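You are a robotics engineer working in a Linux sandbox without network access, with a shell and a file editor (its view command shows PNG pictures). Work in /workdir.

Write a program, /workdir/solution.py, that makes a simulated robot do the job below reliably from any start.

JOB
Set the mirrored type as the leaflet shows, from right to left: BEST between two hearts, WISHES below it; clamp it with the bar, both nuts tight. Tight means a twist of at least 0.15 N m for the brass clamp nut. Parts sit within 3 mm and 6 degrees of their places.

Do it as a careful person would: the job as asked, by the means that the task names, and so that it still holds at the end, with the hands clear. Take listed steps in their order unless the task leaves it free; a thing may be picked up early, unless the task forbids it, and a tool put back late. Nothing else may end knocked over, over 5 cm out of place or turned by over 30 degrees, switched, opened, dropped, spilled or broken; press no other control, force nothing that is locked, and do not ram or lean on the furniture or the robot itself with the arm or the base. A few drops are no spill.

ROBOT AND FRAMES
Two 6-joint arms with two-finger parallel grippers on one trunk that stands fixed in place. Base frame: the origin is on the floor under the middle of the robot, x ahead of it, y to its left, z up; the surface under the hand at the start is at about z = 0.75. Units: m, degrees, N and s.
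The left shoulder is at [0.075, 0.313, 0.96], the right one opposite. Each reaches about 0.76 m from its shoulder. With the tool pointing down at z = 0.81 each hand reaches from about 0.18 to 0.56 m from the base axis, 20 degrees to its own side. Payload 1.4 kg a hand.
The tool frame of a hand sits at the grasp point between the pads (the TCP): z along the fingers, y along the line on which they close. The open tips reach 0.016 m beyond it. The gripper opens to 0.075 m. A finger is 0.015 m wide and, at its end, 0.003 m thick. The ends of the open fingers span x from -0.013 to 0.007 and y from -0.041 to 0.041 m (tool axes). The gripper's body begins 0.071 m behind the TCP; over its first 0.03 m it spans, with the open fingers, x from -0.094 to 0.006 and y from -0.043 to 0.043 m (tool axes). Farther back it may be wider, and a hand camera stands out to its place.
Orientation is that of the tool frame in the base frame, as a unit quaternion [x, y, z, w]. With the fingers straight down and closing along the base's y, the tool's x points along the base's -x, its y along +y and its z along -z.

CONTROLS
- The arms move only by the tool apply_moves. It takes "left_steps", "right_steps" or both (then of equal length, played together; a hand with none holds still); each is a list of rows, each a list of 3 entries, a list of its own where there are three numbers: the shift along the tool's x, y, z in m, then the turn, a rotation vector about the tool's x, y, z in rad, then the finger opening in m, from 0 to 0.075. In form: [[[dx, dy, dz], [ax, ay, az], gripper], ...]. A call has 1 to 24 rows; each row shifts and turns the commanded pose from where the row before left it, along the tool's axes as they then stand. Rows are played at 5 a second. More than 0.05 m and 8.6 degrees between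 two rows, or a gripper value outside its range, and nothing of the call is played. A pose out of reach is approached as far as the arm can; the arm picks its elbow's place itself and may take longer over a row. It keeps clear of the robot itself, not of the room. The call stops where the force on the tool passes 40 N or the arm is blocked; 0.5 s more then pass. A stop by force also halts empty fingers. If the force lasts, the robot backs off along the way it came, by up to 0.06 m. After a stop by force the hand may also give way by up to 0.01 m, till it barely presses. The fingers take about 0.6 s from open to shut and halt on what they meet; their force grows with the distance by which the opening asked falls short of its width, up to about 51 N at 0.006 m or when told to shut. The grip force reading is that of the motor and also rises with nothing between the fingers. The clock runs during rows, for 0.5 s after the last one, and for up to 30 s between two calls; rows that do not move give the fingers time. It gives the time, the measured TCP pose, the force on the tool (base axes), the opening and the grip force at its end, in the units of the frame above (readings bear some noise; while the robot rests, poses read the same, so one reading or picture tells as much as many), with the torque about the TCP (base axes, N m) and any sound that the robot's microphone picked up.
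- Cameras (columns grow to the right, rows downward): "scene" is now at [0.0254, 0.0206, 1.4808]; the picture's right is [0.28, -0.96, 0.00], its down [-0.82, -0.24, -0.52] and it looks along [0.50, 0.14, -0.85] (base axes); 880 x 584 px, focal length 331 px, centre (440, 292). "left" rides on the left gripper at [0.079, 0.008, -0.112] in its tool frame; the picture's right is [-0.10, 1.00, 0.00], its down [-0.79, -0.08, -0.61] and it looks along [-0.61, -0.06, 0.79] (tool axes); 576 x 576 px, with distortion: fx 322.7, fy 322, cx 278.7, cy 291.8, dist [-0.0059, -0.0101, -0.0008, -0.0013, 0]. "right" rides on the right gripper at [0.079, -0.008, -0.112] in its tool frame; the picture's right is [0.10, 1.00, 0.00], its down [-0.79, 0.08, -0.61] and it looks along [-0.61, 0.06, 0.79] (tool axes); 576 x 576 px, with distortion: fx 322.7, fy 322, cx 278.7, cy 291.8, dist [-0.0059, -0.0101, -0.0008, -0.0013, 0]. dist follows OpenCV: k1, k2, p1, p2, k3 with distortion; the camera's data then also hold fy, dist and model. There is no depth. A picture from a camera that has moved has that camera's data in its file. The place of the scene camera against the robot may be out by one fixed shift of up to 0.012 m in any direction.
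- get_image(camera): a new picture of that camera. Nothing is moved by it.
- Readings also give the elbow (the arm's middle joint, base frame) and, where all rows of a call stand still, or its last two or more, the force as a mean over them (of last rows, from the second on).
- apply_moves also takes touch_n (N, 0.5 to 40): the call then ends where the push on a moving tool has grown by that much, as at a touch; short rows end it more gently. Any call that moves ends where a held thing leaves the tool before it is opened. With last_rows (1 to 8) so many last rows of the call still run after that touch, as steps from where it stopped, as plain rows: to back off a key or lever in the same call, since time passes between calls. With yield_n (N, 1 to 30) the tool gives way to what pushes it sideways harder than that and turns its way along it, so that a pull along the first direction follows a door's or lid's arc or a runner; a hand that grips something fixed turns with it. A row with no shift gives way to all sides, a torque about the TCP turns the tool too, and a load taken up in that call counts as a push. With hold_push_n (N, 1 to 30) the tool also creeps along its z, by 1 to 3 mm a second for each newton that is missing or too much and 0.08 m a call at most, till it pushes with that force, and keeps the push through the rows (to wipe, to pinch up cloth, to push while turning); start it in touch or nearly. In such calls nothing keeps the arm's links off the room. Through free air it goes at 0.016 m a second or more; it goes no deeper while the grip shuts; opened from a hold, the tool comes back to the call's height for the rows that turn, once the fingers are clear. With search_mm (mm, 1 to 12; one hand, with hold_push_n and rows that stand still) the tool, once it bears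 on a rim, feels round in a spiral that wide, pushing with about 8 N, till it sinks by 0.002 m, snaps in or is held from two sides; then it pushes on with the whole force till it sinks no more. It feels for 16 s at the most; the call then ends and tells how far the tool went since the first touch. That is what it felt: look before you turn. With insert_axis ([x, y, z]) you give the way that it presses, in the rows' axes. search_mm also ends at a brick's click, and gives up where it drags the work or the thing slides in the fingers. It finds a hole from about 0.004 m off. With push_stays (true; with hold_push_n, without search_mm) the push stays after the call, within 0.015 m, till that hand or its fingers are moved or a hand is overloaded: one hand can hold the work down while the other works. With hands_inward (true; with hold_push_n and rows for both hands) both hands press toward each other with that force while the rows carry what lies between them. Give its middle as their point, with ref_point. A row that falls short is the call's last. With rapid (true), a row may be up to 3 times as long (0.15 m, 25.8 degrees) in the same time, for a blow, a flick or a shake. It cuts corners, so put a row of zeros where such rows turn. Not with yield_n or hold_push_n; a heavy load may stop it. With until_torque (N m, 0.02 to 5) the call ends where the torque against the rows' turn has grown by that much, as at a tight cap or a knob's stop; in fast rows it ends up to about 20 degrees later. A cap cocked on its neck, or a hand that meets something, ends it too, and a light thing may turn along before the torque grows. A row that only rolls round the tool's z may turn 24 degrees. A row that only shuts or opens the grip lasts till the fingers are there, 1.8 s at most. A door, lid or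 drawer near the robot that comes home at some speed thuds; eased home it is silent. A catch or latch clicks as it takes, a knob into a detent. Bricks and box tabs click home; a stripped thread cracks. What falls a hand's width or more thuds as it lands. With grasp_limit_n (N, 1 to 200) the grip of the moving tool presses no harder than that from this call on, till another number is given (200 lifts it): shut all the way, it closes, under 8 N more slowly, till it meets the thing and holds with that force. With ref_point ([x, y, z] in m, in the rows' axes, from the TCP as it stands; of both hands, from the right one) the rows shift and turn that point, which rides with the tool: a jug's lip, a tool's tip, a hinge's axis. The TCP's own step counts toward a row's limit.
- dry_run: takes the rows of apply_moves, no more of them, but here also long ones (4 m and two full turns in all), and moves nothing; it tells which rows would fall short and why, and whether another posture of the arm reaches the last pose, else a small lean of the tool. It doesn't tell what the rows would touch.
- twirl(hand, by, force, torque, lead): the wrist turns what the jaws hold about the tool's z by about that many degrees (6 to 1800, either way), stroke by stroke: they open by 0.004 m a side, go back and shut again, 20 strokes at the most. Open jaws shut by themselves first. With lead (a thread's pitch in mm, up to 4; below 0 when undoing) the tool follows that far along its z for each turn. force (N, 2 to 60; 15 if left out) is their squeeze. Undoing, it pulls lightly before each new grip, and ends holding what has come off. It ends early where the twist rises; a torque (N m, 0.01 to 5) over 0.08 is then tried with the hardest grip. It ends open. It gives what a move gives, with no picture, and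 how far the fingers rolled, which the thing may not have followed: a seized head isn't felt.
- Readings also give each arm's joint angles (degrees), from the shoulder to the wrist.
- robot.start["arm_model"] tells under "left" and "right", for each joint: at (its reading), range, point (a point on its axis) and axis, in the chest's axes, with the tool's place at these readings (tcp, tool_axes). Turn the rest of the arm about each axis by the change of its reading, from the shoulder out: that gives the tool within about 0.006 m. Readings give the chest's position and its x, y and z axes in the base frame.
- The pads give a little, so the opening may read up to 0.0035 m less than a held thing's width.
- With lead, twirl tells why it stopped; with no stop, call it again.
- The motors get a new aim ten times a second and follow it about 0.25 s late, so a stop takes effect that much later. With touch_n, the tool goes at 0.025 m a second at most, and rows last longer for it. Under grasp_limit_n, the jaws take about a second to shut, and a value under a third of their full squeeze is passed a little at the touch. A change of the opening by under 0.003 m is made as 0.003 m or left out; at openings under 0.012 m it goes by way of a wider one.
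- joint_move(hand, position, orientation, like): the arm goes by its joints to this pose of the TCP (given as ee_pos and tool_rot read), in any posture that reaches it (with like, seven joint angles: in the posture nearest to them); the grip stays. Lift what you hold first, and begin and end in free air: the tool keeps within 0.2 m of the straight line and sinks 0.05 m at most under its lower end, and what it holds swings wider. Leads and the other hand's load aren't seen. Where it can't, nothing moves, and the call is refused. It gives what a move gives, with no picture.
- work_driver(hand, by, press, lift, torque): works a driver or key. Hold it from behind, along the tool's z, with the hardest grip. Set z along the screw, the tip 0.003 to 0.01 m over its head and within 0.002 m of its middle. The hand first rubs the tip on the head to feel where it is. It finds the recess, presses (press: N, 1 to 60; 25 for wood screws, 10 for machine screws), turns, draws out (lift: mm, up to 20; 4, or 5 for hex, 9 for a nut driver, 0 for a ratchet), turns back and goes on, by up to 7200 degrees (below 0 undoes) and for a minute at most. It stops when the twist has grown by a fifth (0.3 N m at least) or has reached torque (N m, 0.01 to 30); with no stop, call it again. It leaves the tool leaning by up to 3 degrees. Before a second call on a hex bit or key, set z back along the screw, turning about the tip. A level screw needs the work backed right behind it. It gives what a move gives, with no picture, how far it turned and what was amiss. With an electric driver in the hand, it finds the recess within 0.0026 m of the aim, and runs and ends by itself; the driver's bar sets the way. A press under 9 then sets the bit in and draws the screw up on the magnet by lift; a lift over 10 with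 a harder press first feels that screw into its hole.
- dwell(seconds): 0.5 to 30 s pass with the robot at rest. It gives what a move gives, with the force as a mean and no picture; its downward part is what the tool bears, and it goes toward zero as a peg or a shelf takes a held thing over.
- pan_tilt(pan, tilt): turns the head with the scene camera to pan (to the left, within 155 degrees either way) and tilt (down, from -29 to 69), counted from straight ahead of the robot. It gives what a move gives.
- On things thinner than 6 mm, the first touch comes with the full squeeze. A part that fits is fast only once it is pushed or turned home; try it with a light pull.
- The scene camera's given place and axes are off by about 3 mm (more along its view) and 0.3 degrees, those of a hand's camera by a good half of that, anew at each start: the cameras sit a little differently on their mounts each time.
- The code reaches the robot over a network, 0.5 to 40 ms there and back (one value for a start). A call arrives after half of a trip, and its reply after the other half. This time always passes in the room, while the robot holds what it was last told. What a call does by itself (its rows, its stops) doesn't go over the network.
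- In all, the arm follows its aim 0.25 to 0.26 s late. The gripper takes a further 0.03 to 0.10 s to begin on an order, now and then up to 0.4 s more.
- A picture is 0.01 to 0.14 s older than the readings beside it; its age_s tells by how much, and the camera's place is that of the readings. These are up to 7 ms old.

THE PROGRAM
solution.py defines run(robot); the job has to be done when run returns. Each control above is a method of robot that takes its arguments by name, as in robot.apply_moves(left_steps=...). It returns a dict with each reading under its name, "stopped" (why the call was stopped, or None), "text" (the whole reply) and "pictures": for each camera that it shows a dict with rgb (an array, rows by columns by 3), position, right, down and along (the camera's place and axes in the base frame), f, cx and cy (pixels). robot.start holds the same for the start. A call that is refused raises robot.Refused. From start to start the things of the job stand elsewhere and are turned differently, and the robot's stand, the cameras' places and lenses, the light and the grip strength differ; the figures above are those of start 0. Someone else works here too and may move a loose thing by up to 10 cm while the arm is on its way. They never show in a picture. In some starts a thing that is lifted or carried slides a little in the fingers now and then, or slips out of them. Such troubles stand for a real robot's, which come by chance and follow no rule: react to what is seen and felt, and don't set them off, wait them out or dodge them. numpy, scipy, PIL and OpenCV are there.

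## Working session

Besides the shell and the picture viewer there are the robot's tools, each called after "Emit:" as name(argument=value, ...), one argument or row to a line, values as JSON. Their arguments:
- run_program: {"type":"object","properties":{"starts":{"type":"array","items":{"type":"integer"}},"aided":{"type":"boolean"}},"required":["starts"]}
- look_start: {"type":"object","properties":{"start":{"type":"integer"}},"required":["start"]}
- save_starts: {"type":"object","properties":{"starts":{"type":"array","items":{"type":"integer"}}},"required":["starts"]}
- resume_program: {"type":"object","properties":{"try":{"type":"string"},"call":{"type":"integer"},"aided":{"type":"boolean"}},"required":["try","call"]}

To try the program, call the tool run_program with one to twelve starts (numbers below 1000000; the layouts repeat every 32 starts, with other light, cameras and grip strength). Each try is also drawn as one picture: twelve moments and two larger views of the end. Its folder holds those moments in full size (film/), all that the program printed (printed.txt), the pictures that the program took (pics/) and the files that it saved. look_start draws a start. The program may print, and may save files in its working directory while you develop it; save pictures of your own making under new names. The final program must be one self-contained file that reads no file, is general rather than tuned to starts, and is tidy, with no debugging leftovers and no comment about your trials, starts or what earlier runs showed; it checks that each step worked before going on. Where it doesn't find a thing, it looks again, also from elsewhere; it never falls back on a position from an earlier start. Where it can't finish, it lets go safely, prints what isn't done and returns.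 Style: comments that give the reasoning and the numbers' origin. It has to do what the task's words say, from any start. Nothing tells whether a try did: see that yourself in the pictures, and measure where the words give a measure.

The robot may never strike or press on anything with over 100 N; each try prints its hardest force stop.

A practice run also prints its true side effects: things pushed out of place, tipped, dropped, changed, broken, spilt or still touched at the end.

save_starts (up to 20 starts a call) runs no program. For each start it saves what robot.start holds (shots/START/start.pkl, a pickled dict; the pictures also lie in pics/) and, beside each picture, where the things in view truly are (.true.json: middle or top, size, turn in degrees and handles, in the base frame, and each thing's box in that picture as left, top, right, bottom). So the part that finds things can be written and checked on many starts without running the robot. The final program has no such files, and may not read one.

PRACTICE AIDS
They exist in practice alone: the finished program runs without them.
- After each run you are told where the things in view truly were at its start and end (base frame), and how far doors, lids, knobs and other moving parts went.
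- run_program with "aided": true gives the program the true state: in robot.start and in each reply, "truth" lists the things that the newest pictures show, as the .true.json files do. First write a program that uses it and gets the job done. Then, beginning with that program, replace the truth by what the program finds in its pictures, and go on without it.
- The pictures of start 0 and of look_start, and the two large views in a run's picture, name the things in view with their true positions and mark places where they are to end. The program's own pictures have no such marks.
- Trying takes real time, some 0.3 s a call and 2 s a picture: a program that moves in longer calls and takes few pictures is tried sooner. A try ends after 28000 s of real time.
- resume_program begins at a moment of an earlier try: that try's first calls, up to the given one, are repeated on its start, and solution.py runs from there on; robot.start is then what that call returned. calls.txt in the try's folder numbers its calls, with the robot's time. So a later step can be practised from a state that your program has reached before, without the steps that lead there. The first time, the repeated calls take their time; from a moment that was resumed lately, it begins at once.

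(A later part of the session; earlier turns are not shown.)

```bash
cd /workdir && grep -v "   chase\|   hover\|   held\|above\|corner\|press \|reached" runs/041_start102/dev.txt | cut -c1-200 | head -150
```

```text
left 8 [-0.02 -0.08  1.02  1.82 -0.18  2.91] [17.31 -0.89  2.12] [ 0.07 -0.24 -0.02] [ 0.66 -0.36 -0.72]
right 8 [-0.12  0.05  0.2  -2.03 -0.15  2.82] [-6.07  2.06  0.43] [-0.59 -0.39 -0.09] [-0.11  1.14  1.1 ]
   bar 0.77 [99.05 93.42 -0.05] [0.01 1.   0.  ] [-0. -0.  1.] [([96, 0, 0], 0, -90.0)]
   bar check 0.77 [  99.19  109.42   -4.03   97.32 -106.57   -4.36] [([96, 0, 0], 0, -90.0)]
   found H block 0.81 [-123. -232.   -6.]
   found B block 0.75 [  75. -236.    3.]
   found block 0.64 [ 23. 225.   2.]
   found S block 0.83 [ -37. -187.    3.]
   found A block 0.68 [ 35. 291.   3.]
   found F block 0.58 [ 36. 179.   3.]
   found heart block 0.73 [  21. -295.    3.]
   found N block 0.75 [-26. 181.   3.]
   found S block 0.77 [  32. -180.    3.]
   found block 0.61 [ -86. -325.   -7.]
   found E block 0.72 [ 97. 181.   3.]
   found nut 0.82 [ -42. -279.   -7.]
   found nut 0.85 [  18. -349.  -16.]
   found E block 0.73 [ 85. 233.   3.]
   found T block 0.70 [ 53. 344.   0.]
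   found block 0.80 [-51. 378.  -8.]
   found heart block 0.81 [-61. 229.   2.]
CHECKPOINT survey t=151.3
## heart block right cost 1.20 at [  21. -295.    3.] up [-0.  0.  1.] z [-0.17  0.   -0.98] w 22.0 home t=151
   took 0.85 [-0.63 -0.07 -0.02] 0.2 0.0211
   land   [ 4.7 -4.  -3.4] rot [-12.1  -8.9   1.1] ('err', [0.8, -0.9, 0.1], ([3, -1, 6], 15, -89.0))
   verdict -7.2 [-0.32  0.73 -1.47] 0.8
   misses 0:0.7
   SET 0 [('heart', [0, 0, 0], 0, -90.0)]
CHECKPOINT fill0 t=193.0
## B block right cost 1.39 at [  75. -236.    3.] up [ 0. -0.  1.] z [-0.34 -0.   -0.94] w 22.0 home t=193
   took 0.85 [ 0.4   0.04 -2.26] 0.2 0.0209
   land   [ 5.8 -3.9 -3. ] rot [-11.8  -9.    0.9] ('err', [-0.2, 0.2, -0.4], ([3, 0, 6], 14, -90.0))
   verdict -4.9 [ 0.3  -0.88  0.48] 0.9
   misses 0:0.8 1:0.3
   SET 1 [('b', [0, 0, 0], 0, -90.0)]
CHECKPOINT fill1 t=223.2
## E block left cost 2.18 at [ 97. 181.   3.] up [ 0. -0.  1.] z [-0.34  0.   -0.94] w 22.0 home t=223
   took 0.82 [-2.69  0.68 -1.04] 0.1 0.0211
   land   [ 3.3 -3.  -2.1] rot [-11.7  -8.4   1.1] ('err', [-1.0, 8.3, 1.9], ([0, 9, 9], 15, -89.0))
   verdict -1.2 [ 2.29 10.94  3.34] 11.2
   land   [ 7.  -7.9 -3. ] rot [-12.4  -9.4   0.8]
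   verdict -0.1 [-10.41   8.08   4.41] 13.2
   land   [ 8.4 -3.6 -1.5] rot [-12.2  -9.4   1. ] ('err', [1.2, 6.8, 2.0], ([7, 7, 10], 15, -90.0))
   verdict -0.2 [0.77 8.24 4.56] 8.3
   land   [ 4.4 -2.1 -1.5] rot [-12.2  -9.    0.9] ('err', [1.1, 6.2, 1.1], ([3, 8, 9], 15, -90.0))
   verdict -1.0 [ 0.68 11.11  3.95] 11.1
   land   [ 3.  -3.3 -1.4] rot [-12.   -8.7   1. ] ('err', [0.4, 7.5, 1.1], ([1, 8, 9], 15, -90.0))
   verdict -0.2 [ 3.69 12.54  4.25] 13.1
   FAIL: the E block didn't go into its pocket
>> Trying again: the E block didn't go into its pocket.
   misses 0:0.8 1:0.3
## E block right cost 1.58 at [-121.    3.   -6.] up [-0.  0.  1.] z [-0.34  0.   -0.94] w 22.0 home t=354
   took 0.83 [-1.57 -0.17  0.42] 0.2 0.0211
   land   [ 4.5 -2.8 -3.9] rot [-11.6  -9.    1.2] ('err', [-0.0, -1.9, 1.6], ([2, -1, 7], 14, -89.0))
   verdict -5.6 [ 0.33 -0.38 -0.09] 0.5
   misses 1:0.4 2:0.5
   SET 2 [('e', [0, 0, 0], 0, -89.0)]
CHECKPOINT fill2 t=387.9
## S block right cost 1.72 at [  32. -180.    3.] up [ 0. -0.  1.] z [-0.5  -0.   -0.87] w 22.0 home t=387
   took 0.78 [-1.04  0.02  1.44] 0.0 0.0211
   land   [ 6.  -2.5 -3.8] rot [-11.7  -9.3   0.7] ('err', [0.7, -2.1, 1.4], ([4, -1, 7], 15, -91.0))
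   verdict -5.8 [ 0.2   0.58 -0.5 ] 0.6
   misses 3:0.4
   SET 3 [('s', [0, 0, 0], 0, -90.0)]
CHECKPOINT fill3 t=414.2
## T block left cost 2.90 at [ 53. 344.   0.] up [0.32 0.32 0.89] z [ 0.16 -0.32 -0.94] w 20.0 ('stop', array([-120.,    0.]), array([0., 0., 1.])) t=414
   took 0.80 [0.88 0.76 1.72] 0.2 0.0191
   put T block 0.87 [ 0.41  4.25 -0.24] 0.4
## T block left cost 2.18 at [-120.    4.   -6.] up [0. 0. 1.] z [-0.34  0.   -0.94] w 22.0 home t=440
   took 0.81 [-0.16  1.16 -0.33] 0.2 0.0211
   land   [ 5.2 -4.1 -1.1] rot [-12.2  -9.1   1. ] ('err', [0.4, 7.2, 0.7], ([3, 7, 9], 15, -90.0))
   verdict -1.1 [-1.09 11.87  3.69] 11.9
   land   [ 6.5 -6.5 -4.7] rot [-12.1  -9.1   1. ] ('err', [0.0, 5.7, 1.3], ([4, 3, 6], 15, -90.0))
   verdict -6.8 [-0.15 -2.37 -1.6 ] 2.4
   misses 0:1.1 1:0.7 2:0.8 3:0.4 4:0.4
   SET 4 [('t', [-1, 1, 0], 0, -90.0)]
CHECKPOINT fill4 t=481.1
## heart block left cost 1.84 at [-61. 229.   2.] up [0. 0. 1.] z [-0.17  0.   -0.98] w 22.0 home t=481
   took 0.86 [-1.92  1.12  0.47] 0.1 0.0211
   land   [ 4.5 -4.7 -4.8] rot [-11.8  -9.    1.1] ('err', [-1.0, 3.9, 0.5], ([1, 3, 5], 15, -90.0))
   verdict -7.2 [-0.11 -2.01 -1.83] 2.0
   misses 0:1.1 1:0.3 2:0.6 3:0.4 4:0.3 5:0.6
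   SET 5 [('heart', [-1, 1, 0], 0, -89.0)]
CHECKPOINT fill5 t=507.1
## block left cost 2.51 at [-51. 378.  -8.] up [-0.98  0.   -0.18] z [ 0.51  0.   -0.86] w 20.0 ('stop', array([-120.,  -90.]), array([-0.34,  0.  ,  0.94])) t=507
   took 0.83 [1.16 0.96 1.03] 0.1 0.019
   put block 0.82 [-1.18  2.11  0.65] 1.0
## block left cost 2.07 at [-121.  -88.   -5.] up [ 0. -0.  1.] z [ 0. -0. -1.] w 22.0 ('stop', array([-120.,    0.]), array([0., 0., 1.])) t=536
>> Planning anew: the W block lies otherwise than it seemed.
## W block right cost 1.07 at [-120.  -85.   -5.] up [-0.  0.  1.] z [-0.  0. -1.] w 22.0 home t=543
   took 0.79 [ 1.03  0.04 -0.04] 0.1 0.0211
   land   [ 3.4 -3.  -3.7] rot [-12.1  -9.2   1.2] ('err', [-0.9, -0.9, 0.3], ([0, 0, 6], 16, -90.0))
   verdict -5.3 [-0.26 -0.31  1.01] 0.4
   misses 2:0.6 3:0.4 4:0.3 5:0.8 6:0.2
   SET 6 [('w', [-1, 0, 0], 0, -89.0)]
CHECKPOINT fill6 t=575.8
## block left cost 4.35 at [ 23. 225.   2.] up [ 0.  0. -1.] z [-0.77  0.   -0.64] w 20.0 ('stop', array([-150.,  150.]), array([ 0.98,  0.  , -0.18])) t=575
   took 0.65 [-1.74  1.08 -1.72] 0.0 0.0191
   put block 0.60 [5.23 7.23 0.13] 0.5
## block right cost 2.64 at [-145.  157.   -7.] up [ 0.98 -0.   -0.18] z [-0.77 -0.   -0.64] w 20.0 ('stop', array([-180.,  -30.]), array([0.34, 0.  , 0.94])) t=602
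   FAIL: the block isn't where it should be
>> Trying again: the block isn't where it should be.
   found block 0.68 [-143.  157.   -8.]
## block left cost 2.62 at [-143.  157.   -8.] up [-0.98 -0.   -0.18] z [ 0.51 -0.   -0.86] w 20.0 ('stop', array([-120.,  -90.]), array([-0.34,  0.  ,  0.94])) t=636
   took 0.83 [0.86 1.09 0.61] 0.3 0.019
   put block 0.86 [1.4  2.51 0.68] 0.7
## block right cost 2.17 at [-119.  -87.   -5.] up [ 0. -0.  1.] z [ 0.  0. -1.] w 20.0 ('stop', array([-120.,   60.]), array([0., 0., 1.])) t=664
>> Planning anew: the S block lies otherwise than it seemed.
## block right cost 4.56 at [ -86. -325.   -7.] up [ 0.  0. -1.] z [ 0.34  0.   -0.94] w 20.0 ('stop', array([-180.,   30.]), array([-0.94,  0.  , -0.35])) t=674
   took 0.76 [ 0.44  0.14 -0.89] 0.1 0.0192
   put block 0.71 [-2.04 -7.08 -0.34] 1.1
## block left cost 2.64 at [-182.   23.   -8.] up [-0.98 -0.   -0.18] z [-0.77  0.   -0.64] w 20.0 ('stop', array([-120.,   60.]), array([-0.17,  0.  ,  0.98])) t=697
   FAIL: the block isn't where it should be
>> Trying again: the block isn't where it should be.
   found block 0.69 [-184.   19.   -8.]
## block right cost 2.79 at [-184.   19.   -8.] up [-0.98  0.   -0.18] z [-0.77 -0.   -0.64] w 20.0 ('stop', array([-180.,   90.]), array([-0.34,  0.  ,  0.94])) t=725
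>> Planning anew: the T block lies otherwise than it seemed.
>> Not done: setting the type, laying the bar, tightening the nuts (no I was found).
```

```bash
cd /workdir && rm -rf runs/041_start111/pics/[2-9][0-9][0-9][0-9]_* runs/041_start111/pics/1[0-9][0-9][0-9][0-9]_*; cat dev/show.py; cat dev/t80.py | head -20; grep -n "chase\|hover\|held\|above\|land\|took\|^##" runs/041_start102/dev.txt | sed -n 21,40p | cut -c1-160; grep -A45 "^## bar" runs/041_start109/dev.txt | grep -v "chase\|hover" | cut -c1-170 | head -40
```

```text
from lib import *
# show.py run i,j,k [crop]  -> /tmp/a.png ; without indices lists tags
R=load_views(sys.argv[1])
if len(sys.argv)<3:
    last=None
    for i,r in enumerate(R):
        if (r['tag'],r['hand'])!=last: print(i,r['tag'],r['hand'][0],end=' | ');last=(r['tag'],r['hand'])
    print(len(R));sys.exit()
idx=[]
for a in sys.argv[2].split(','):
    idx+=list(range(int(a.split(':')[0]),int(a.split(':')[1]))) if ':' in a else [int(a)]
mode=sys.argv[3] if len(sys.argv)>3 else 'top'
ims=[]
for i in idx:
    r=R[i];v=mkview(r);s=2 if mode=='zoom' else 1;im=canvas(v,s)
    for kind,T,glyph in r.get('parts',[]) if mode!='raw' else []:
        p=globals()[kind](T);p.glyph=glyph;E=p.edges(apply(inv(T),v.camera[:3,3]));P=apply(T,E[:,:3])
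        if (apply(inv(v.camera),P)[:,2]>.03).all(): dots(im,v,P[v.sees(v.project(P),1)|(s==2)],(0,255,0),s,0)
    im=im[130*2:330*2,180*2:380*2] if mode=='zoom' else cv2.resize(im[:390],None,fx=.7,fy=.7,interpolation=cv2.INTER_AREA)
    cv2.putText(im,'%d %s'%(i,r['tag']),(3,14),0,.5,(0,255,255),1);ims.append(im)
while len(ims)%4 and len(ims)>4: ims.append(0*ims[0])
cv2.imwrite('/tmp/a.png',np.vstack([np.hstack(ims[k:k+4]) for k in range(0,len(ims),4)]))
from lib import *
import lib,types
lib.dbg=print
exec(open('devlog.py').read().split('def dev_restore')[1].join(['def dev_restore','']).replace("pickle.dump(dict(C=st['C']),open('C.pkl','wb'))","pass"))
_JOB=[]
def load(cp):
    st=pickle.load(open(cp,'rb'))
    return dev_restore(types.SimpleNamespace(start={'clock':-5}),force=cp)
if __name__=='__main__':
    job=load('/workdir/runs/029_start18/cp_fill1.pkl');W=job.world;H=job.hands
    print(W.chase[:3,3],[np.degrees(h.errors[:6]).round(1) for h in H])
    for k in range(2,12):
        p=Block(np.eye(4));p.glyph=TEXT[k]
        c=setting_costs(H,W,p,k)
        print(k,TEXT[k],[ (np.isfinite(c[h]).sum(), round(c[h].min(),2)) for h in range(2)])
        p.pose=W.chase@seat(k);p.home=True;p.pocket=k;W.parts.append(p)
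53:   held 0.76 [-1.14  0.05  0.87]
55:   chase [-1.64  2.83  0.34] 0.95 568 1
59:## E block left cost 2.18 at [ 97. 181.   3.] up [ 0. -0.  1.] z [-0.34  0.   -0.94] w 22.0 home t=223
61:   held 0.72 [ 2.74 -0.68  0.63]
62:   took 0.82 [-2.69  0.68 -1.04] 0.1 0.0211
63:   held 0.72 [ 0.3  -0.2  -0.34]
64:   chase [-0.11  1.62  1.23] 0.80 488 1
65:   hover [ 0.32  0.12 -1.42]
66:   above  [ 4.5 -3.7  5.1] rot [-12.3  -9.    1. ] ('err', [-0.9, 7.8, 2.5], ([1, 8, 17], 16, -90.0))
67:   land   [ 3.3 -3.  -2.1] rot [-11.7  -8.4   1.1] ('err', [-1.0, 8.3, 1.9], ([0, 9, 9], 15, -89.0))
70:   chase [-0.6   0.84 -0.2 ] 0.77 472 1
71:   held 0.74 [-0.19  0.04  0.34]
73:   held 0.72 [ 0.32 -0.02 -0.39]
74:   chase [0.03 2.46 1.61] 0.80 489 1
75:   hover [ 1.08 -0.86 -0.47]
76:   above  [ 3.5 -5.3  3.7] rot [-11.9  -8.7   0.8]
77:   land   [ 7.  -7.9 -3. ] rot [-12.4  -9.4   0.8]
80:   chase [ 0.99  0.55 -0.4 ] 0.91 406 1
81:   held 0.73 [-0.51  0.04  0.73]
83:   held 0.74 [ 0.45 -0.05 -0.59]
## bar left cost 1.28 at [97. 91.  0.] up [ 0. -0.  1.] z [ 0.35 -0.   -0.94] w 19.2 home t=755
   reached [-0.25 -0.63 -0.94]
   held 0.83 [-4.31 -0.94  1.2 ]
   took 0.87 [ 4.55  0.96 -0.26] 0.4 0.0187
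   held 0.71 [-1.01 -0.21  1.1 ]
   land [-0.39 -2.1  23.69] [-1.13  0.71 58.42] [-9.25  0.63 -0.25] 0.0187 [([0, 5, 42], 9, -90.0)]
   felt 2.1917661495894833
   held 0.72 [0.29 0.2  0.18]
   land [-0.79  0.01 21.85] [-0.33  2.21 52.64] [-8.19  0.47  0.09] 0.0187 [([1, 6, 41], 9, -89.0)]
   held 0.73 [ 0.03 -0.06  0.02]
   land [ 1.69  1.45 21.9 ] [ 1.55  3.72 53.1 ] [-8.31 -0.06 -0.03] 0.0187 [([2, 6, 41], 9, -90.0)]
   held 0.76 [-0.02  0.01 -0.01]
   land [-0.75  1.65 22.08] [-0.77  3.71 51.78] [-7.9   0.17 -0.02] 0.0187 [([0, 7, 40], 8, -90.0)]
   held 0.71 [ 0.02 -0.01  0.01]
   land [ 1.04 -1.   22.25] [ 0.96  1.23 53.22] [-8.24  0.23 -0.04] 0.0187 [([2, 5, 41], 9, -89.0)]
   held 0.74 [0.01 0.22 0.  ]
   land [-2.31 -1.2  21.94] [-2.71  1.11 53.47] [-8.39  0.09 -0.11] 0.0187 [([-2, 5, 41], 9, -90.0)]
   held 0.71 [-0.02 -0.15 -0.01]
   land [ 4.09 -0.57 22.59] [ 4.09  1.78 54.37] [-8.46  0.   -0.  ] 0.0187 [([5, 4, 42], 9, -89.0)]
   held 0.74 [-0.    0.08 -0.  ]
   land [-1.79 -0.35 22.64] [-2.75  2.03 54.61] [-8.51  0.17 -0.27] 0.0187 [([-2, 6, 41], 9, -90.0)]
   held 0.69 [ 0.01 -0.19  0.  ]
   land [-0.03  2.27 21.81] [-0.08  4.45 52.44] [-8.15  0.11 -0.02] 0.0187 [([1, 8, 41], 9, -89.0)]
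   held 0.72 [ 0.03 -0.09  0.02]
   land [ 2.29 -2.12 22.28] [ 2.78  0.1  53.17] [-8.22  0.    0.13] 0.0187 [([4, 4, 41], 9, -89.0)]
   held 0.74 [-0.02  0.27 -0.01]
--
## bar left cost 2.08 at [-151.   29.  -16.] up [-0.  0.  1.] z [ 0.34  0.   -0.94] w 19.2 home t=888
   reached [-0.54  0.22  0.02]
   held 0.84 [-3.4  -1.08  2.53]
   took 0.82 [ 3.93  1.08 -2.56] 0.2 0.0184
   held 0.72 [-0.02 -0.18  0.22]
   land [-1.03 -2.07 14.29] [-0.68  0.14 45.07] [-8.19  0.28  0.07] 0.0184 [([-1, 2, 30], 9, -90.0)]
   level [-1.57 -4.37  4.13] [-1.92 -4.27 10.66] [-1.73  0.34 -0.1 ] 0.0184 [([-1, 0, 8], 2, -90.0)]
   press [-1.69 -3.97  3.86] [-1.61 -3.96  6.6 ] [-0.73  0.66  0.02] 0.0184 [([-1, 0, 8], 2, -90.0)]
   bar check 0.78 [  -0.89  108.1     3.07   -0.87 -107.9     3.66] [([-1, 0, 6], 0, -90.0)]
CHECKPOINT bar t=936.6
   see nut ['0.38', '0.36', '0.31', '0.00'] 12.7 [ 0.03 -0.01  1.  ] True
## nut right cost 2.29 at [  69. -328.   -6.] up [0. 0. 1.] z [-0. -0. -1.] w 24.0 home t=947
   relief 0.9 True 0.0
```

```bash
cd /workdir && wc -l src/*.py && cat src/y_job.py src/z_run.py
```

```text
     9 src/0_doc.py
   139 src/a_geometry.py
    74 src/b_shapes.py
   228 src/c_vision.py
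    39 src/d_chase.py
   181 src/e_parts.py
    67 src/f_world.py
   268 src/g_hand.py
    57 src/h_setup.py
    42 src/i_survey.py
   300 src/j_find.py
   183 src/k_plan.py
   174 src/l_handle.py
   210 src/m_type.py
   132 src/n_bar.py
   193 src/o_nuts.py
   345 src/y_job.py
    15 src/z_run.py
  2656 total
# ---------------------------------------------------------------- the job

class Missing(Failure):
    """A part hasn't turned up in any search."""


def anywhere(part):
    """The costs of going home for a part that only has to get out of the way."""
    return np.zeros((len(HANDS),) + GRIPS[type(part)].costs.shape)


class Job:
    def __init__(self, robot):
        self.robot, self.world = robot, None
        self.hands = [Hand(robot, name) for name in HANDS]
        self.busy = None
        self.unsure = False                   # whether something has gone wrong since the studs were seen
        self.searches = 0                     # of the whole desk
        self.tried = collections.Counter()    # how often a hand has taken a block to a pocket

    def use(self, hand):
        """Only one arm is over the desk's middle at a time."""
        for other in self.hands:
            if other is not hand:
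                other.park(self.world)
        if hand is not None and hand is not self.busy:
            hand.reply = max((one.reply for one in self.hands), key=lambda reply: reply["clock"])
            hand.resync()
        self.busy = hand

    def prepare(self):
        for hand in self.hands:
            hand.play(hand.swing(hand.q, hand.joints(hand.parking)[0]))
            hand.parked = True
        self.world = World(find_chase(self.robot))
        for hand in self.hands:
            self.use(hand)
            calibrate(hand, self.world)

    def look_at(self, spots, most):
        """Views of these spots, each taken with the arm on its side."""
        views, middle = [], self.world.chase[1, 3] / 2
        self.world.unseen = placed(self.world.chase, [box((-250, -420, -50), (190, 420, 22))])
        try:
            for hand in sorted(self.hands, key=lambda h: h.parked):
                own = spots[(spots[:, 1] - middle) * hand.side >= 0]
                if len(own) > 0.2 * len(spots):
                    self.use(hand)
                    hand.tag = 'survey'
                    views += look_over(hand, self.world, own, most=most)
        finally:
            self.world.unseen = []
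        return views

    def search(self, spots, most=12):
        views = self.look_at(spots, most)
        for part in self.world.parts:
            if isinstance(part, Block) and not part.home:
                reread(part, views, self.world)
        discover(views, self.world, spots)

    def search_desk(self):
        """The first search leaves out the chase, and each one the leaflet."""
        spots = desk_grid(self.world.chase, (-0.23, 0.16), (-0.39, 0.39))
        x, y, _ = apply(inv(self.world.chase), spots).T
        self.searches += 1
        self.search(spots[((x < 0.11) | (y < 0.17)) & ((np.abs(x) > 0.06) | (np.abs(y) > 0.13) | (self.searches > 1))])

    def search_near(self, point):
        """Someone may have moved a thing by 10 cm, and a dropped one rolls about as far."""
        x, y, _ = apply(inv(self.world.chase), point)
        self.search(desk_grid(self.world.chase, (max(x - 0.12, -0.24), min(x + 0.12, 0.17)), (y - 0.12, y + 0.12)), most=5)

    def loose(self, kind, glyph=None):
        """The parts that may be the wanted one: unread blocks are stood up till the letter shows.
        Where there is none, or only a doubtful one, the desk is searched again."""
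        while True:
            parts = [part for part in self.world.parts if isinstance(part, kind) and not part.home]
            sure = [part for part in parts if part.merit > 0.45]
            for some in (sure, parts)[:1 + (self.searches > 3)]:
                wanted = [part for part in some if part.glyph == glyph] or [part for part in some if part.glyph is None]
                if wanted:
                    return wanted
            if self.searches > 5:
                raise Missing(f"no {glyph or kind.__name__.lower()} was found")
            self.search_desk()

    def search_bar(self):
        """The head's camera shows roughly where it is, and a hand's camera how it lies."""
        bars = []
        for pan, tilt in HEAD_AIMS:
            self.use(None)
            self.robot.pan_tilt(pan=pan, tilt=tilt)
            overview = View(self.robot.get_image(camera="scene")["pictures"]["scene"])
            ends = spot_bar(overview, self.world)
            # Each end may lie on the desk, on the board, on the rests or on the type.
            options = [[overview.on_plane(end, CHASE_Z + z * MM) for z in (0, -17, -8, 28)] for end in ends]
            bars.append(fit_bar(self.look_at(np.linspace(options[0][0], options[1][0], 9), 4), self.world,
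                                [bar_between(a, b) for a, b in itertools.product(*options)]))
            dbg('   bar %.2f' % bars[-1].merit, (inv(self.world.chase) @ bars[-1].pose)[:3, 3] * 1000, bars[-1].pose[:3, 1], bars[-1].pose[:3, 2], truth(self.busy, 'bar'))
            if bars[-1].merit > 0.6:      # the board's edge alone can give up to 0.58
                break
        if not self.enter_bar(max(bars, key=lambda bar: bar.merit)):
            raise Failure("the bar was not found")

    def enter_bar(self, bar):
        """Takes a bar that has been fitted into the world, if the views bear it out. It is home with both holes
        on the studs; an end that has stayed on a stud's tip lies 19 mm too high."""
        holes = apply(inv(self.world.chase) @ bar.pose, [NEAR_HOLE, apply(OTHER_END, NEAR_HOLE)]) / MM
        dbg('   bar check %.2f' % bar.merit, holes.ravel(), truth(self.busy, 'bar'))
        bar.home = holes[:, 2].max() < BAR_SEAT + 8 and np.abs(np.abs(holes[:, :2]) - [0, STUD_Y / MM]).max() < 5
        if bar.merit > (0.4 if bar.home else 0.5):      # between the rows, half of it is hidden
            bar.pose = self.world.chase @ over_studs(1, BAR_SEAT) if bar.home else bar.pose
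            self.world.parts.append(bar)
        return self.world.bar is bar

    def recover(self, failure):
        """Frees the busy hand and finds out where the part in question is now."""
        hand, lost, where, self.unsure = self.busy, None, None, True
        over_chase = hand is not None and self.world.floor(hand.pose[:3, 3]) > BOARD_Z
        if isinstance(failure, Lost):
            lost, where = failure.part, failure.part.pose[:3, 3]
            self.world.parts.remove(lost)
            self.world.doubts.append(lost.pose)
        if hand is not None:
            if hand.part in self.world.parts:      # it was about to be let go
                hand.part = None
            if hand.part is not None and not hand.holding:
                lost, where, hand.part = hand.part, hand.pose[:3, 3], None
            if hand.part is None and hand.gap == 0:
                hand.play([max(hand.opening, 0.02) + SLACK])
            if hand.pose[2, 3] < CHASE_Z + 0.06:
                hand.go(lifted(hand.aim, HOVER), shift=0.015)
            if hand.part is not None:
                put_down(set_aside(hand, self.world), self.world)
        bar = self.world.bar
        if bar is not None and not bar.home and self.world.on_chase(bar):
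            self.world.parts.remove(bar)
        if self.world.bar is None:      # first, as it may hide some of the type
            self.search_bar()
            over_chase |= self.world.on_chase(self.world.bar)
        if over_chase:      # blocks may have been pushed out of their pockets, or something may lie there
            self.proofread()
            self.search(apply(self.world.chase, POCKETS), 4)
        if lost is not None and not isinstance(lost, Bar):
            self.search_near(where)

    def attempt(self, step, moves, failures=8):
        """Repeats a step till it reports that it is done, or has had so many moves or failures."""
        for _ in range(moves):
            try:
                if step():
                    return
            except Changed as changed:
                print(f"Planning anew: {changed}.")
            except Failure as failure:
                failures -= 1
                if failures < 0 or isinstance(failure, Missing):
                    raise
                for _ in range(3):
                    dbg('   FAIL:', failure)
                    print(f"Trying again: {failure}.")
                    try:
                        self.recover(failure)
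                        break
                    except Failure as again:
                        failure = again
        raise Failure("it took too many moves")

    def bring(self, parts, homing, direct=True):
        """Makes the best next move with one of these parts. Returns the hand if it now holds the part
        ready to go home, or None after a stopover."""
        if self.world.bar in parts:      # it can be taken by either end
            bar = self.world.bar
            costs = homing(bar)
            bar.pose = min(bar.pose, bar.pose @ OTHER_END, key=lambda T: (
                (grip_costs(self.hands, self.world, bar, T) + np.minimum(costs, 9)).min()))
        moves = [(plan(self.hands, self.world, part, homing(part), direct), part) for part in parts]
        move, part = min(moves, key=lambda m: m[0].cost + 10 * max(0.0, 0.65 - m[1].merit))
        if not np.isfinite(move.cost):
            raise Lost(part, "is out of reach")
        C = self.world.chase  # dev
        dbg('##', part.name, move.hand.name, 'cost %.2f' % move.cost, 'at', ((inv(C) @ part.pose)[:3, 3] * 1000).round(), 'up', part.pose[2, :3], 'z', (part.pose @ move.approach)[2, :3], 'w %.1f' % (move.width * 1000), 'home' if move.stopover is None else ('stop', ((inv(C) @ move.stopover)[:2, 3] * 1000).round(), move.release[2, :3]), 't=%d' % max(h.reply['clock'] for h in self.hands))
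        self.use(move.hand)
        move.hand.tag = 'take'
        take(move, self.world, part)
        dbg('   took %.2f' % part.merit, (inv(move.hand.grip) @ move.grip)[:3, 3] * 1000, '%.1f' % angle(move.hand.grip, move.grip), move.hand.opening)
        if move.stopover is None:
            return move.hand
        move.hand.tag = 'put'
        put_down(move, self.world)
        dbg('   put', part.name, '%.2f' % part.merit, (part.pose - move.stopover)[:3, 3] * 1000, '%.1f' % angle(part.pose, move.stopover))
        return None

    # ---- the steps; each call makes one move and tells whether the step is done

    def fetch(self):
        """Parts behind the board can't be reached past the set type, so they come to the front first."""
        later = copy.copy(self.world)
        later.behind = later.behind + [one for k in range(12) for one in placed(later.chase @ seat(k), Block.shape)]
        for part in self.world.parts:
            wanted = not isinstance(part, Bar) and part.glyph in TEXT + [None] and part.merit > 0.6
            if wanted and apply(inv(later.chase), part.pose[:3, 3])[0] > CHASE_HALF[0]:
                now, then = (grip_costs(self.hands, world, part, part.pose).min() for world in (self.world, later))
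                if np.isfinite(now) and then > now + 0.3:
                    self.bring([part], anywhere, direct=False)
                    return False
        return True

    def clear(self):
        """Takes off the chase what has fallen onto it or has left its pocket."""
        for part in self.world.parts:
            if not part.home and self.world.on_chase(part):
                self.bring([part], anywhere, direct=False)
                return False
        return True

    def fill(self):
        """Sets the first block that is missing; in the end all are looked over once more."""
        if not self.clear():
            return False
        empty = [k for k in range(12) if k not in self.world.type]
        if not empty:
            return self.proofread()
        k = empty[0]
        tried = np.array([1.5 * self.tried[hand, k] for hand in self.hands]).reshape(-1, 1, 1, 1)
        hand = self.bring(self.loose(Block, TEXT[k]), lambda part: setting_costs(self.hands, self.world, part, k) + tried)
        if hand is not None:
            hand.tag = 'set%d' % k
            self.tried[hand, k] += 1
            set_block(hand, self.world, k)
            hand.tag = 'proof'
            hand.travel(shifted(hand.aim, 0.015 * EZ - 0.11 * EX), self.world)
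            misses = type_misses(aligned([hand.look()], self.world, hand), self.world)
            dbg('   SET', k, truth_of(hand, self.world.chase, k))
            if k not in misses or max(misses.values()) > LETTER_PLAY:
                self.proofread()
            checkpoint(self, 'fill%d' % k)
        return False

    def proofread(self):
        """Looks at the type from several sides, and tells whether all of it sits in its pockets.
        A block that doesn't is loose again."""
        world = self.world
        if not world.type:
            return True
        views = aligned(self.look_at(apply(world.chase, POCKETS)[list(world.type)], 4), world, self.busy)
        if world.bar is not None and not world.bar.home and world.on_chase(world.bar):
            views = [view.without(world.bar.boxes, 8) for view in views]
        doubtful = [world.type[k] for k, miss in type_misses(views, world).items() if miss > LETTER_PLAY]
        for block in doubtful:
            block.home = False
        for block in doubtful:
            block.merit = find_displaced(views, world, block)
            home = world.seen @ seat(block.pocket)  # dev
            dbg('   displaced', block.name, block.pocket, '%.2f' % block.merit, (inv(home) @ block.pose)[:3, 3] * 1000, np.degrees(rotvec((inv(home) @ block.pose)[:3, :3])))
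        gone = [block for block in doubtful if block.merit <= 0.5]
        world.parts = [part for part in world.parts if part not in gone]
        if gone:
            self.search_near(np.mean([block.pose[:3, 3] for block in gone], 0))
        return all(block.home for block in doubtful)

    def clamp(self):
        bar = self.world.bar
        if bar is None:
            self.search_bar()
        elif len(self.world.type) < len(TEXT) or (self.world.on_chase(bar) and not bar.home):
            bar.home = False      # it comes off, so that the type can be looked over and made good
            self.set_type()
        elif bar.home:
            return True
        else:
            hand = self.bring([bar], lambda part: laying_costs(self.hands, self.world, part))
            if hand is not None:
                hand.tag = 'bar'
                lay_bar(hand, self.world)
                self.world.parts.remove(bar)
                views = self.look_at(apply(self.world.chase, [[0, y * STUD_Y, 0] for y in (-1, -0.8, 0.8, 1)]), 2)
                starts = [self.world.chase @ over_studs(side, BAR_SEAT, tilt) for side, tilt in ((1, 0), (1, 5), (-1, 5))]
                self.enter_bar(fit_bar(views, self.world, starts))
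        return False

    def nut_on(self, side):
        """The nut on this stud, if any. A nut that has left the fingers may well sit on its thread."""
        stud = self.world.chase @ on_stud(side, NUT_CAUGHT)
        near = [part for part in self.world.parts if isinstance(part, Nut) and distance(part.pose, stud) < 0.03]
        known = next((nut for nut in near if nut.home), None)
        if known is not None or not self.unsure:
            return known
        views = aligned(self.look_at(apply(stud, ring(15, 1, 6)[:, :3]), 3), self.world, self.busy)
        if not views:
            raise Failure("the stud couldn't be seen")
        nut = see_nut(views, self.world, side)
        if nut is not None:
            self.world.parts = [part for part in self.world.parts if part not in near] + [nut]
        return nut

    def screw(self, side, tight):
        """One nut alone would lever the bar up on the other side, so the first is only run down at first."""
        nut = self.nut_on(side)
        if nut is not None and not nut.home:
            self.bring([nut], anywhere, direct=False)
            return False
        self.unsure = False
        if nut is None:
            hand = self.bring(self.loose(Nut), lambda part: starting_costs(self.hands, self.world, part, side))
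            if hand is not None:
                hand.tag = 'nut'
                start_nut(hand, self.world, side)
            return False
        if nut.twist < TIGHT:
            hand, grip, length = choose_strokes(self.hands, self.world, nut)
            dbg('## turn', side, hand.name, length, grip[:3, 2], grip[:3, 3] * 1000, 't=%d' % max(h.reply['clock'] for h in self.hands))
            self.use(hand)
            hand.tag = 'turn'
            nut.height = max(nut.height, NUT_SEAT - 1)
            turn_nut(hand, self.world, nut, grip, length, NUT_SEAT + (-3 if tight else 0.4))
        if nut.twist < 0.8 * TIGHT and (tight or nut.height > NUT_SEAT + 0.5):
            raise Lost(nut, "doesn't get tight")
        nut.twists = ()      # the other nut may yet take its load off
        return True

    # ---- the job's parts

    def survey(self):
        self.search_bar()
        self.search_desk()
        self.attempt(self.fetch, 14)

    def set_type(self):
        self.attempt(self.fill, 90, 25)

    def lay_bar(self):
        self.attempt(self.clamp, 20)

    def tighten(self):
        for side, tight in ((-1, False), (1, True), (-1, True)):
            self.attempt(lambda: self.screw(side, tight), 35, 10)

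    def finish(self):
        """Puts down what is still held and takes both hands out of the way."""
        if self.world is not None:
            if self.busy is not None and (self.busy.part is not None or self.busy.gap == 0):
                self.recover(None)
            self.use(None)
def run(robot):
    job = Job(robot)
    steps = [("finding the chase", job.prepare), ("finding the parts", job.survey), ("setting the type", job.set_type),
             ("laying the bar", job.lay_bar), ("tightening the nuts", job.tighten)]
    try:
        while steps:
            steps[0][1]()
            steps.pop(0)
        print("The type is set and clamped, and both nuts are tight.")
    except (Failure, robot.Refused) as failure:
        print(f"Not done: {', '.join(name for name, _ in steps)} ({failure}).")
    try:
        job.finish()
    except (Failure, robot.Refused) as failure:
        print(f"Not done: clearing the hands ({failure}).")
```

```bash
cd /workdir && cat src/n_bar.py
```

```text
# ---------------------------------------------------------------- the bar
# It is held near one end. That end's hole goes over its stud first, whose tapered tip finds it from
# 1.7 mm off. As the bar is then levelled, the rows of type lead the other hole to its stud.

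STUD_HEIGHT = (STUD_TOP_Z - CHASE_Z) / MM
NEAR_HOLE = np.array([0, STUD_Y / MM - BAR_GRIP, -4]) * MM
BAR_SEAT = 2                                           # mm; its underside lies on the blocks' feet


def spot_bar(view, world):
    """Where the head's camera may show the bar: the pixels of its two ends. It is the reddest strip of its
    size. The desk's grain comes near that, but stands out less against both sides."""
    step, half = 3 * MM, 140
    grid = square(half * step, step).reshape(2 * half + 1, -1, 2)
    reddish = view.sample(view.channels[..., 2], view.project(apply(world.chase, grid @ [EX, EY])))
    best = (-np.inf, None)
    for yaw in range(0, 180, 2):
        places = grid @ about(EZ, yaw)[:2, :2].T
        strips = cv2.blur(view.sample(reddish, places / step + half), (5, 79))
        scores = strips - 0.3 * np.maximum(np.roll(strips, 7, 1), np.roll(strips, -7, 1))
        scores[(np.abs(places + [0.04, 0]) > (0.19, 0.35)).any(-1)] = -np.inf      # off the free desk
        middle = places.reshape(-1, 2)[scores.argmax()]
        best = max(best, (scores.max(), pose(about(EZ, yaw), [*middle, 0])), key=lambda b: b[0])
    return view.project(apply(world.chase @ best[1], [[0, 0.12, 0], [0, -0.12, 0]]))


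def bar_between(a, b):
    along = unit(a - b)
    across = unit(np.cross(along, EZ))
    return pose(np.stack([across, along, np.cross(across, along)], 1), (a + b) / 2 + along * BAR_GRIP * MM)


def fit_bar(views, world, starts):
    """The bar that fits these close views best, with its support as its merit."""
    higher = [one for part in world.parts for one in part.boxes if one[0][2, 3] > starts[0][2, 3]]
    views = [view.without(higher) for view in views]
    for view in views:
        trace(view)
    # The head's camera may have it a centimetre aside, where the board's edge would pass for one of its own.
    poses = np.array([T @ pose(about(EZ, turn), [aside * MM, 0, 0])
                      for T in starts for turn in (-2, -1, 0, 1, 2) for aside in range(-14, 15, 2)])
    scores = sweep(views, Bar, poses, np.zeros((1, 3)))[:, 0].reshape(len(starts), -1)
    bars = [Bar(T) for T in (*starts, *poses.reshape(len(starts), -1, 4, 4)[np.arange(len(starts)), scores.argmax(1)])]
    for bar in bars:
        bar.pose = fit_pose(views, bar.edges, bar.pose, loose(8, 4), (10, 7, 5, 3, 2))[0]
    bar = max(bars, key=lambda bar: support(bar, views))
    bar.pose = slid(views, bar.pose, 40)
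    bar.merit = refine(bar, views)
    # If it lies level, its height is known better from what it lies on: the rests, the board or the desk.
    ends = apply(bar.pose, [[0, 0, 0], OTHER_END[:3, 3]])
    for z in (CHASE_Z, BOARD_Z + 4 * MM, DESK_Z + 4 * MM):
        if np.abs(ends[:, 2] - z).max() < 4 * MM:
            bar.pose = bar_between(*(ends * [1, 1, 0] + z * EZ))
            bar.merit = refine(bar, views, loose((3, 3, 0.1), (0.05, 0.05, 2)))
    return bar


def over_studs(side, height, tilt=0.0, aside=(0, 0), twist=0.0):
    """The bar's pose in the chase's frame: the nearer hole so many mm over the chase's top and beside
    the stud on this side, and the far end raised by tilt degrees."""
    R = about(EZ, twist + 90 * (1 - side)) @ about(EX, -tilt)
    return pose(R, np.array([aside[0], side * STUD_Y / MM + aside[1], height]) * MM - R @ NEAR_HOLE)


def laying_costs(hands, world, bar):
    """Of each grip for laying the bar. The last 4 mm it may fall, if the fingers meet the chase."""
    seats = [world.chase @ over_studs(side, BAR_SEAT + 4) for side in (1, -1)]
    costs = np.min([grip_costs(hands, world, bar, T, 6 * MM) for T in seats], 0)
    return costs + 1.5 * obliqueness(hands[0], seats[0] @ GRIPS[Bar].tools) ** 2


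def next_aim(missed):
    """Where to come down next, in mm beside a stud, after missing it at these places: the likeliest
    spot, as the pictures give the aim only to about 2 mm."""
    places = square(7, 0.5)

    def finds(at):
        return np.exp(-((places - at) ** 2).sum(-1) / 1.7 ** 2)

    chance = np.exp(-0.5 * ((places / 2.0) ** 2).sum(1)) * np.prod([1 - 0.85 * finds(at) for at in missed], 0)
    return places[np.argmax(finds(places[:, None]) @ chance)]


def lay_bar(hand, world):
    bar = hand.part
    side = min((1, -1), key=lambda s: strain(hand, (world.chase @ over_studs(s, BAR_SEAT) @ hand.grip)[None])[0])

    def tool(*where):
        return world.seen @ over_studs(side, *where) @ hand.grip

    def pressing(push, *where):
        return hand.bearing(tool(*where), apply(world.seen @ over_studs(side, *where), NEAR_HOLE), -push * EZ)

    def hole():
        return apply(inv(world.seen) @ hand.pose @ inv(hand.grip), NEAR_HOLE) / MM - [0, side * STUD_Y / MM, 0]

    def note_(tag):
        rel = inv(world.seen) @ hand.pose @ inv(hand.grip)
        dbg('   ' + tag, (apply(rel, NEAR_HOLE) - [0, side * STUD_Y, 0]) * 1000, (apply(rel @ OTHER_END, NEAR_HOLE) + [0, side * STUD_Y, 0]) * 1000, np.degrees(rotvec(over_studs(side, 0)[:3, :3].T @ rel[:3, :3])), hand.opening, truth(hand, 'bar'))

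    hand.travel(tool(STUD_HEIGHT + 22, 8), world)
    missed = []
    for _ in range(12):
        aside = next_aim(missed)
        for height in (15, 9):
            hand.steer(tool(STUD_HEIGHT + height, 8, aside))
        view = hand.look()
        check_held(hand, view, world)
        see_chase(view, world, hand)
        hand.steer(tool(STUD_HEIGHT + 3, 8, aside))
        note_('hover')
        hand.play([pressing(push, height, 8, aside)
                   for push, height in ((0, 22), (0, 20), (0.5, 18), (1, 17), (2, 16), (2, 16))])
        note_('land')
        feel_range(hand, max(0.0, hole()[2] - STUD_HEIGHT - 0.5))
        missed.append(hole()[:2])
        if hole()[2] < STUD_HEIGHT - 1.5:
            # The hand stays where the stud has drawn it, as a side load would turn the bar onto a row.
            aside = hole()[:2]
            hand.play([pressing(2, max(BAR_SEAT, 2 * tilt), tilt, aside) for tilt in (*np.arange(7, 0, -0.5), 0, 0)])
            note_('level')
            hand.play([pressing(4, BAR_SEAT, tilt, aside, twist)
                       for tilt, twist in ((-1, 1.5), (-1, -1.5), (-1, 0), (0, 0), (0, 0))])
            note_('press')
            if hole()[2] < STUD_HEIGHT / 2 + 2:      # what is left, it falls once it is let go
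                break
        hand.go(hand.biased(tool(STUD_HEIGHT + 22, 8)), shift=0.01)
    else:
        raise Failure("the bar didn't go over its stud")
    bar.pose = world.chase @ over_studs(side, BAR_SEAT)
    world.parts.append(bar)
    let_go(hand, hand.width, 6 * MM)
```

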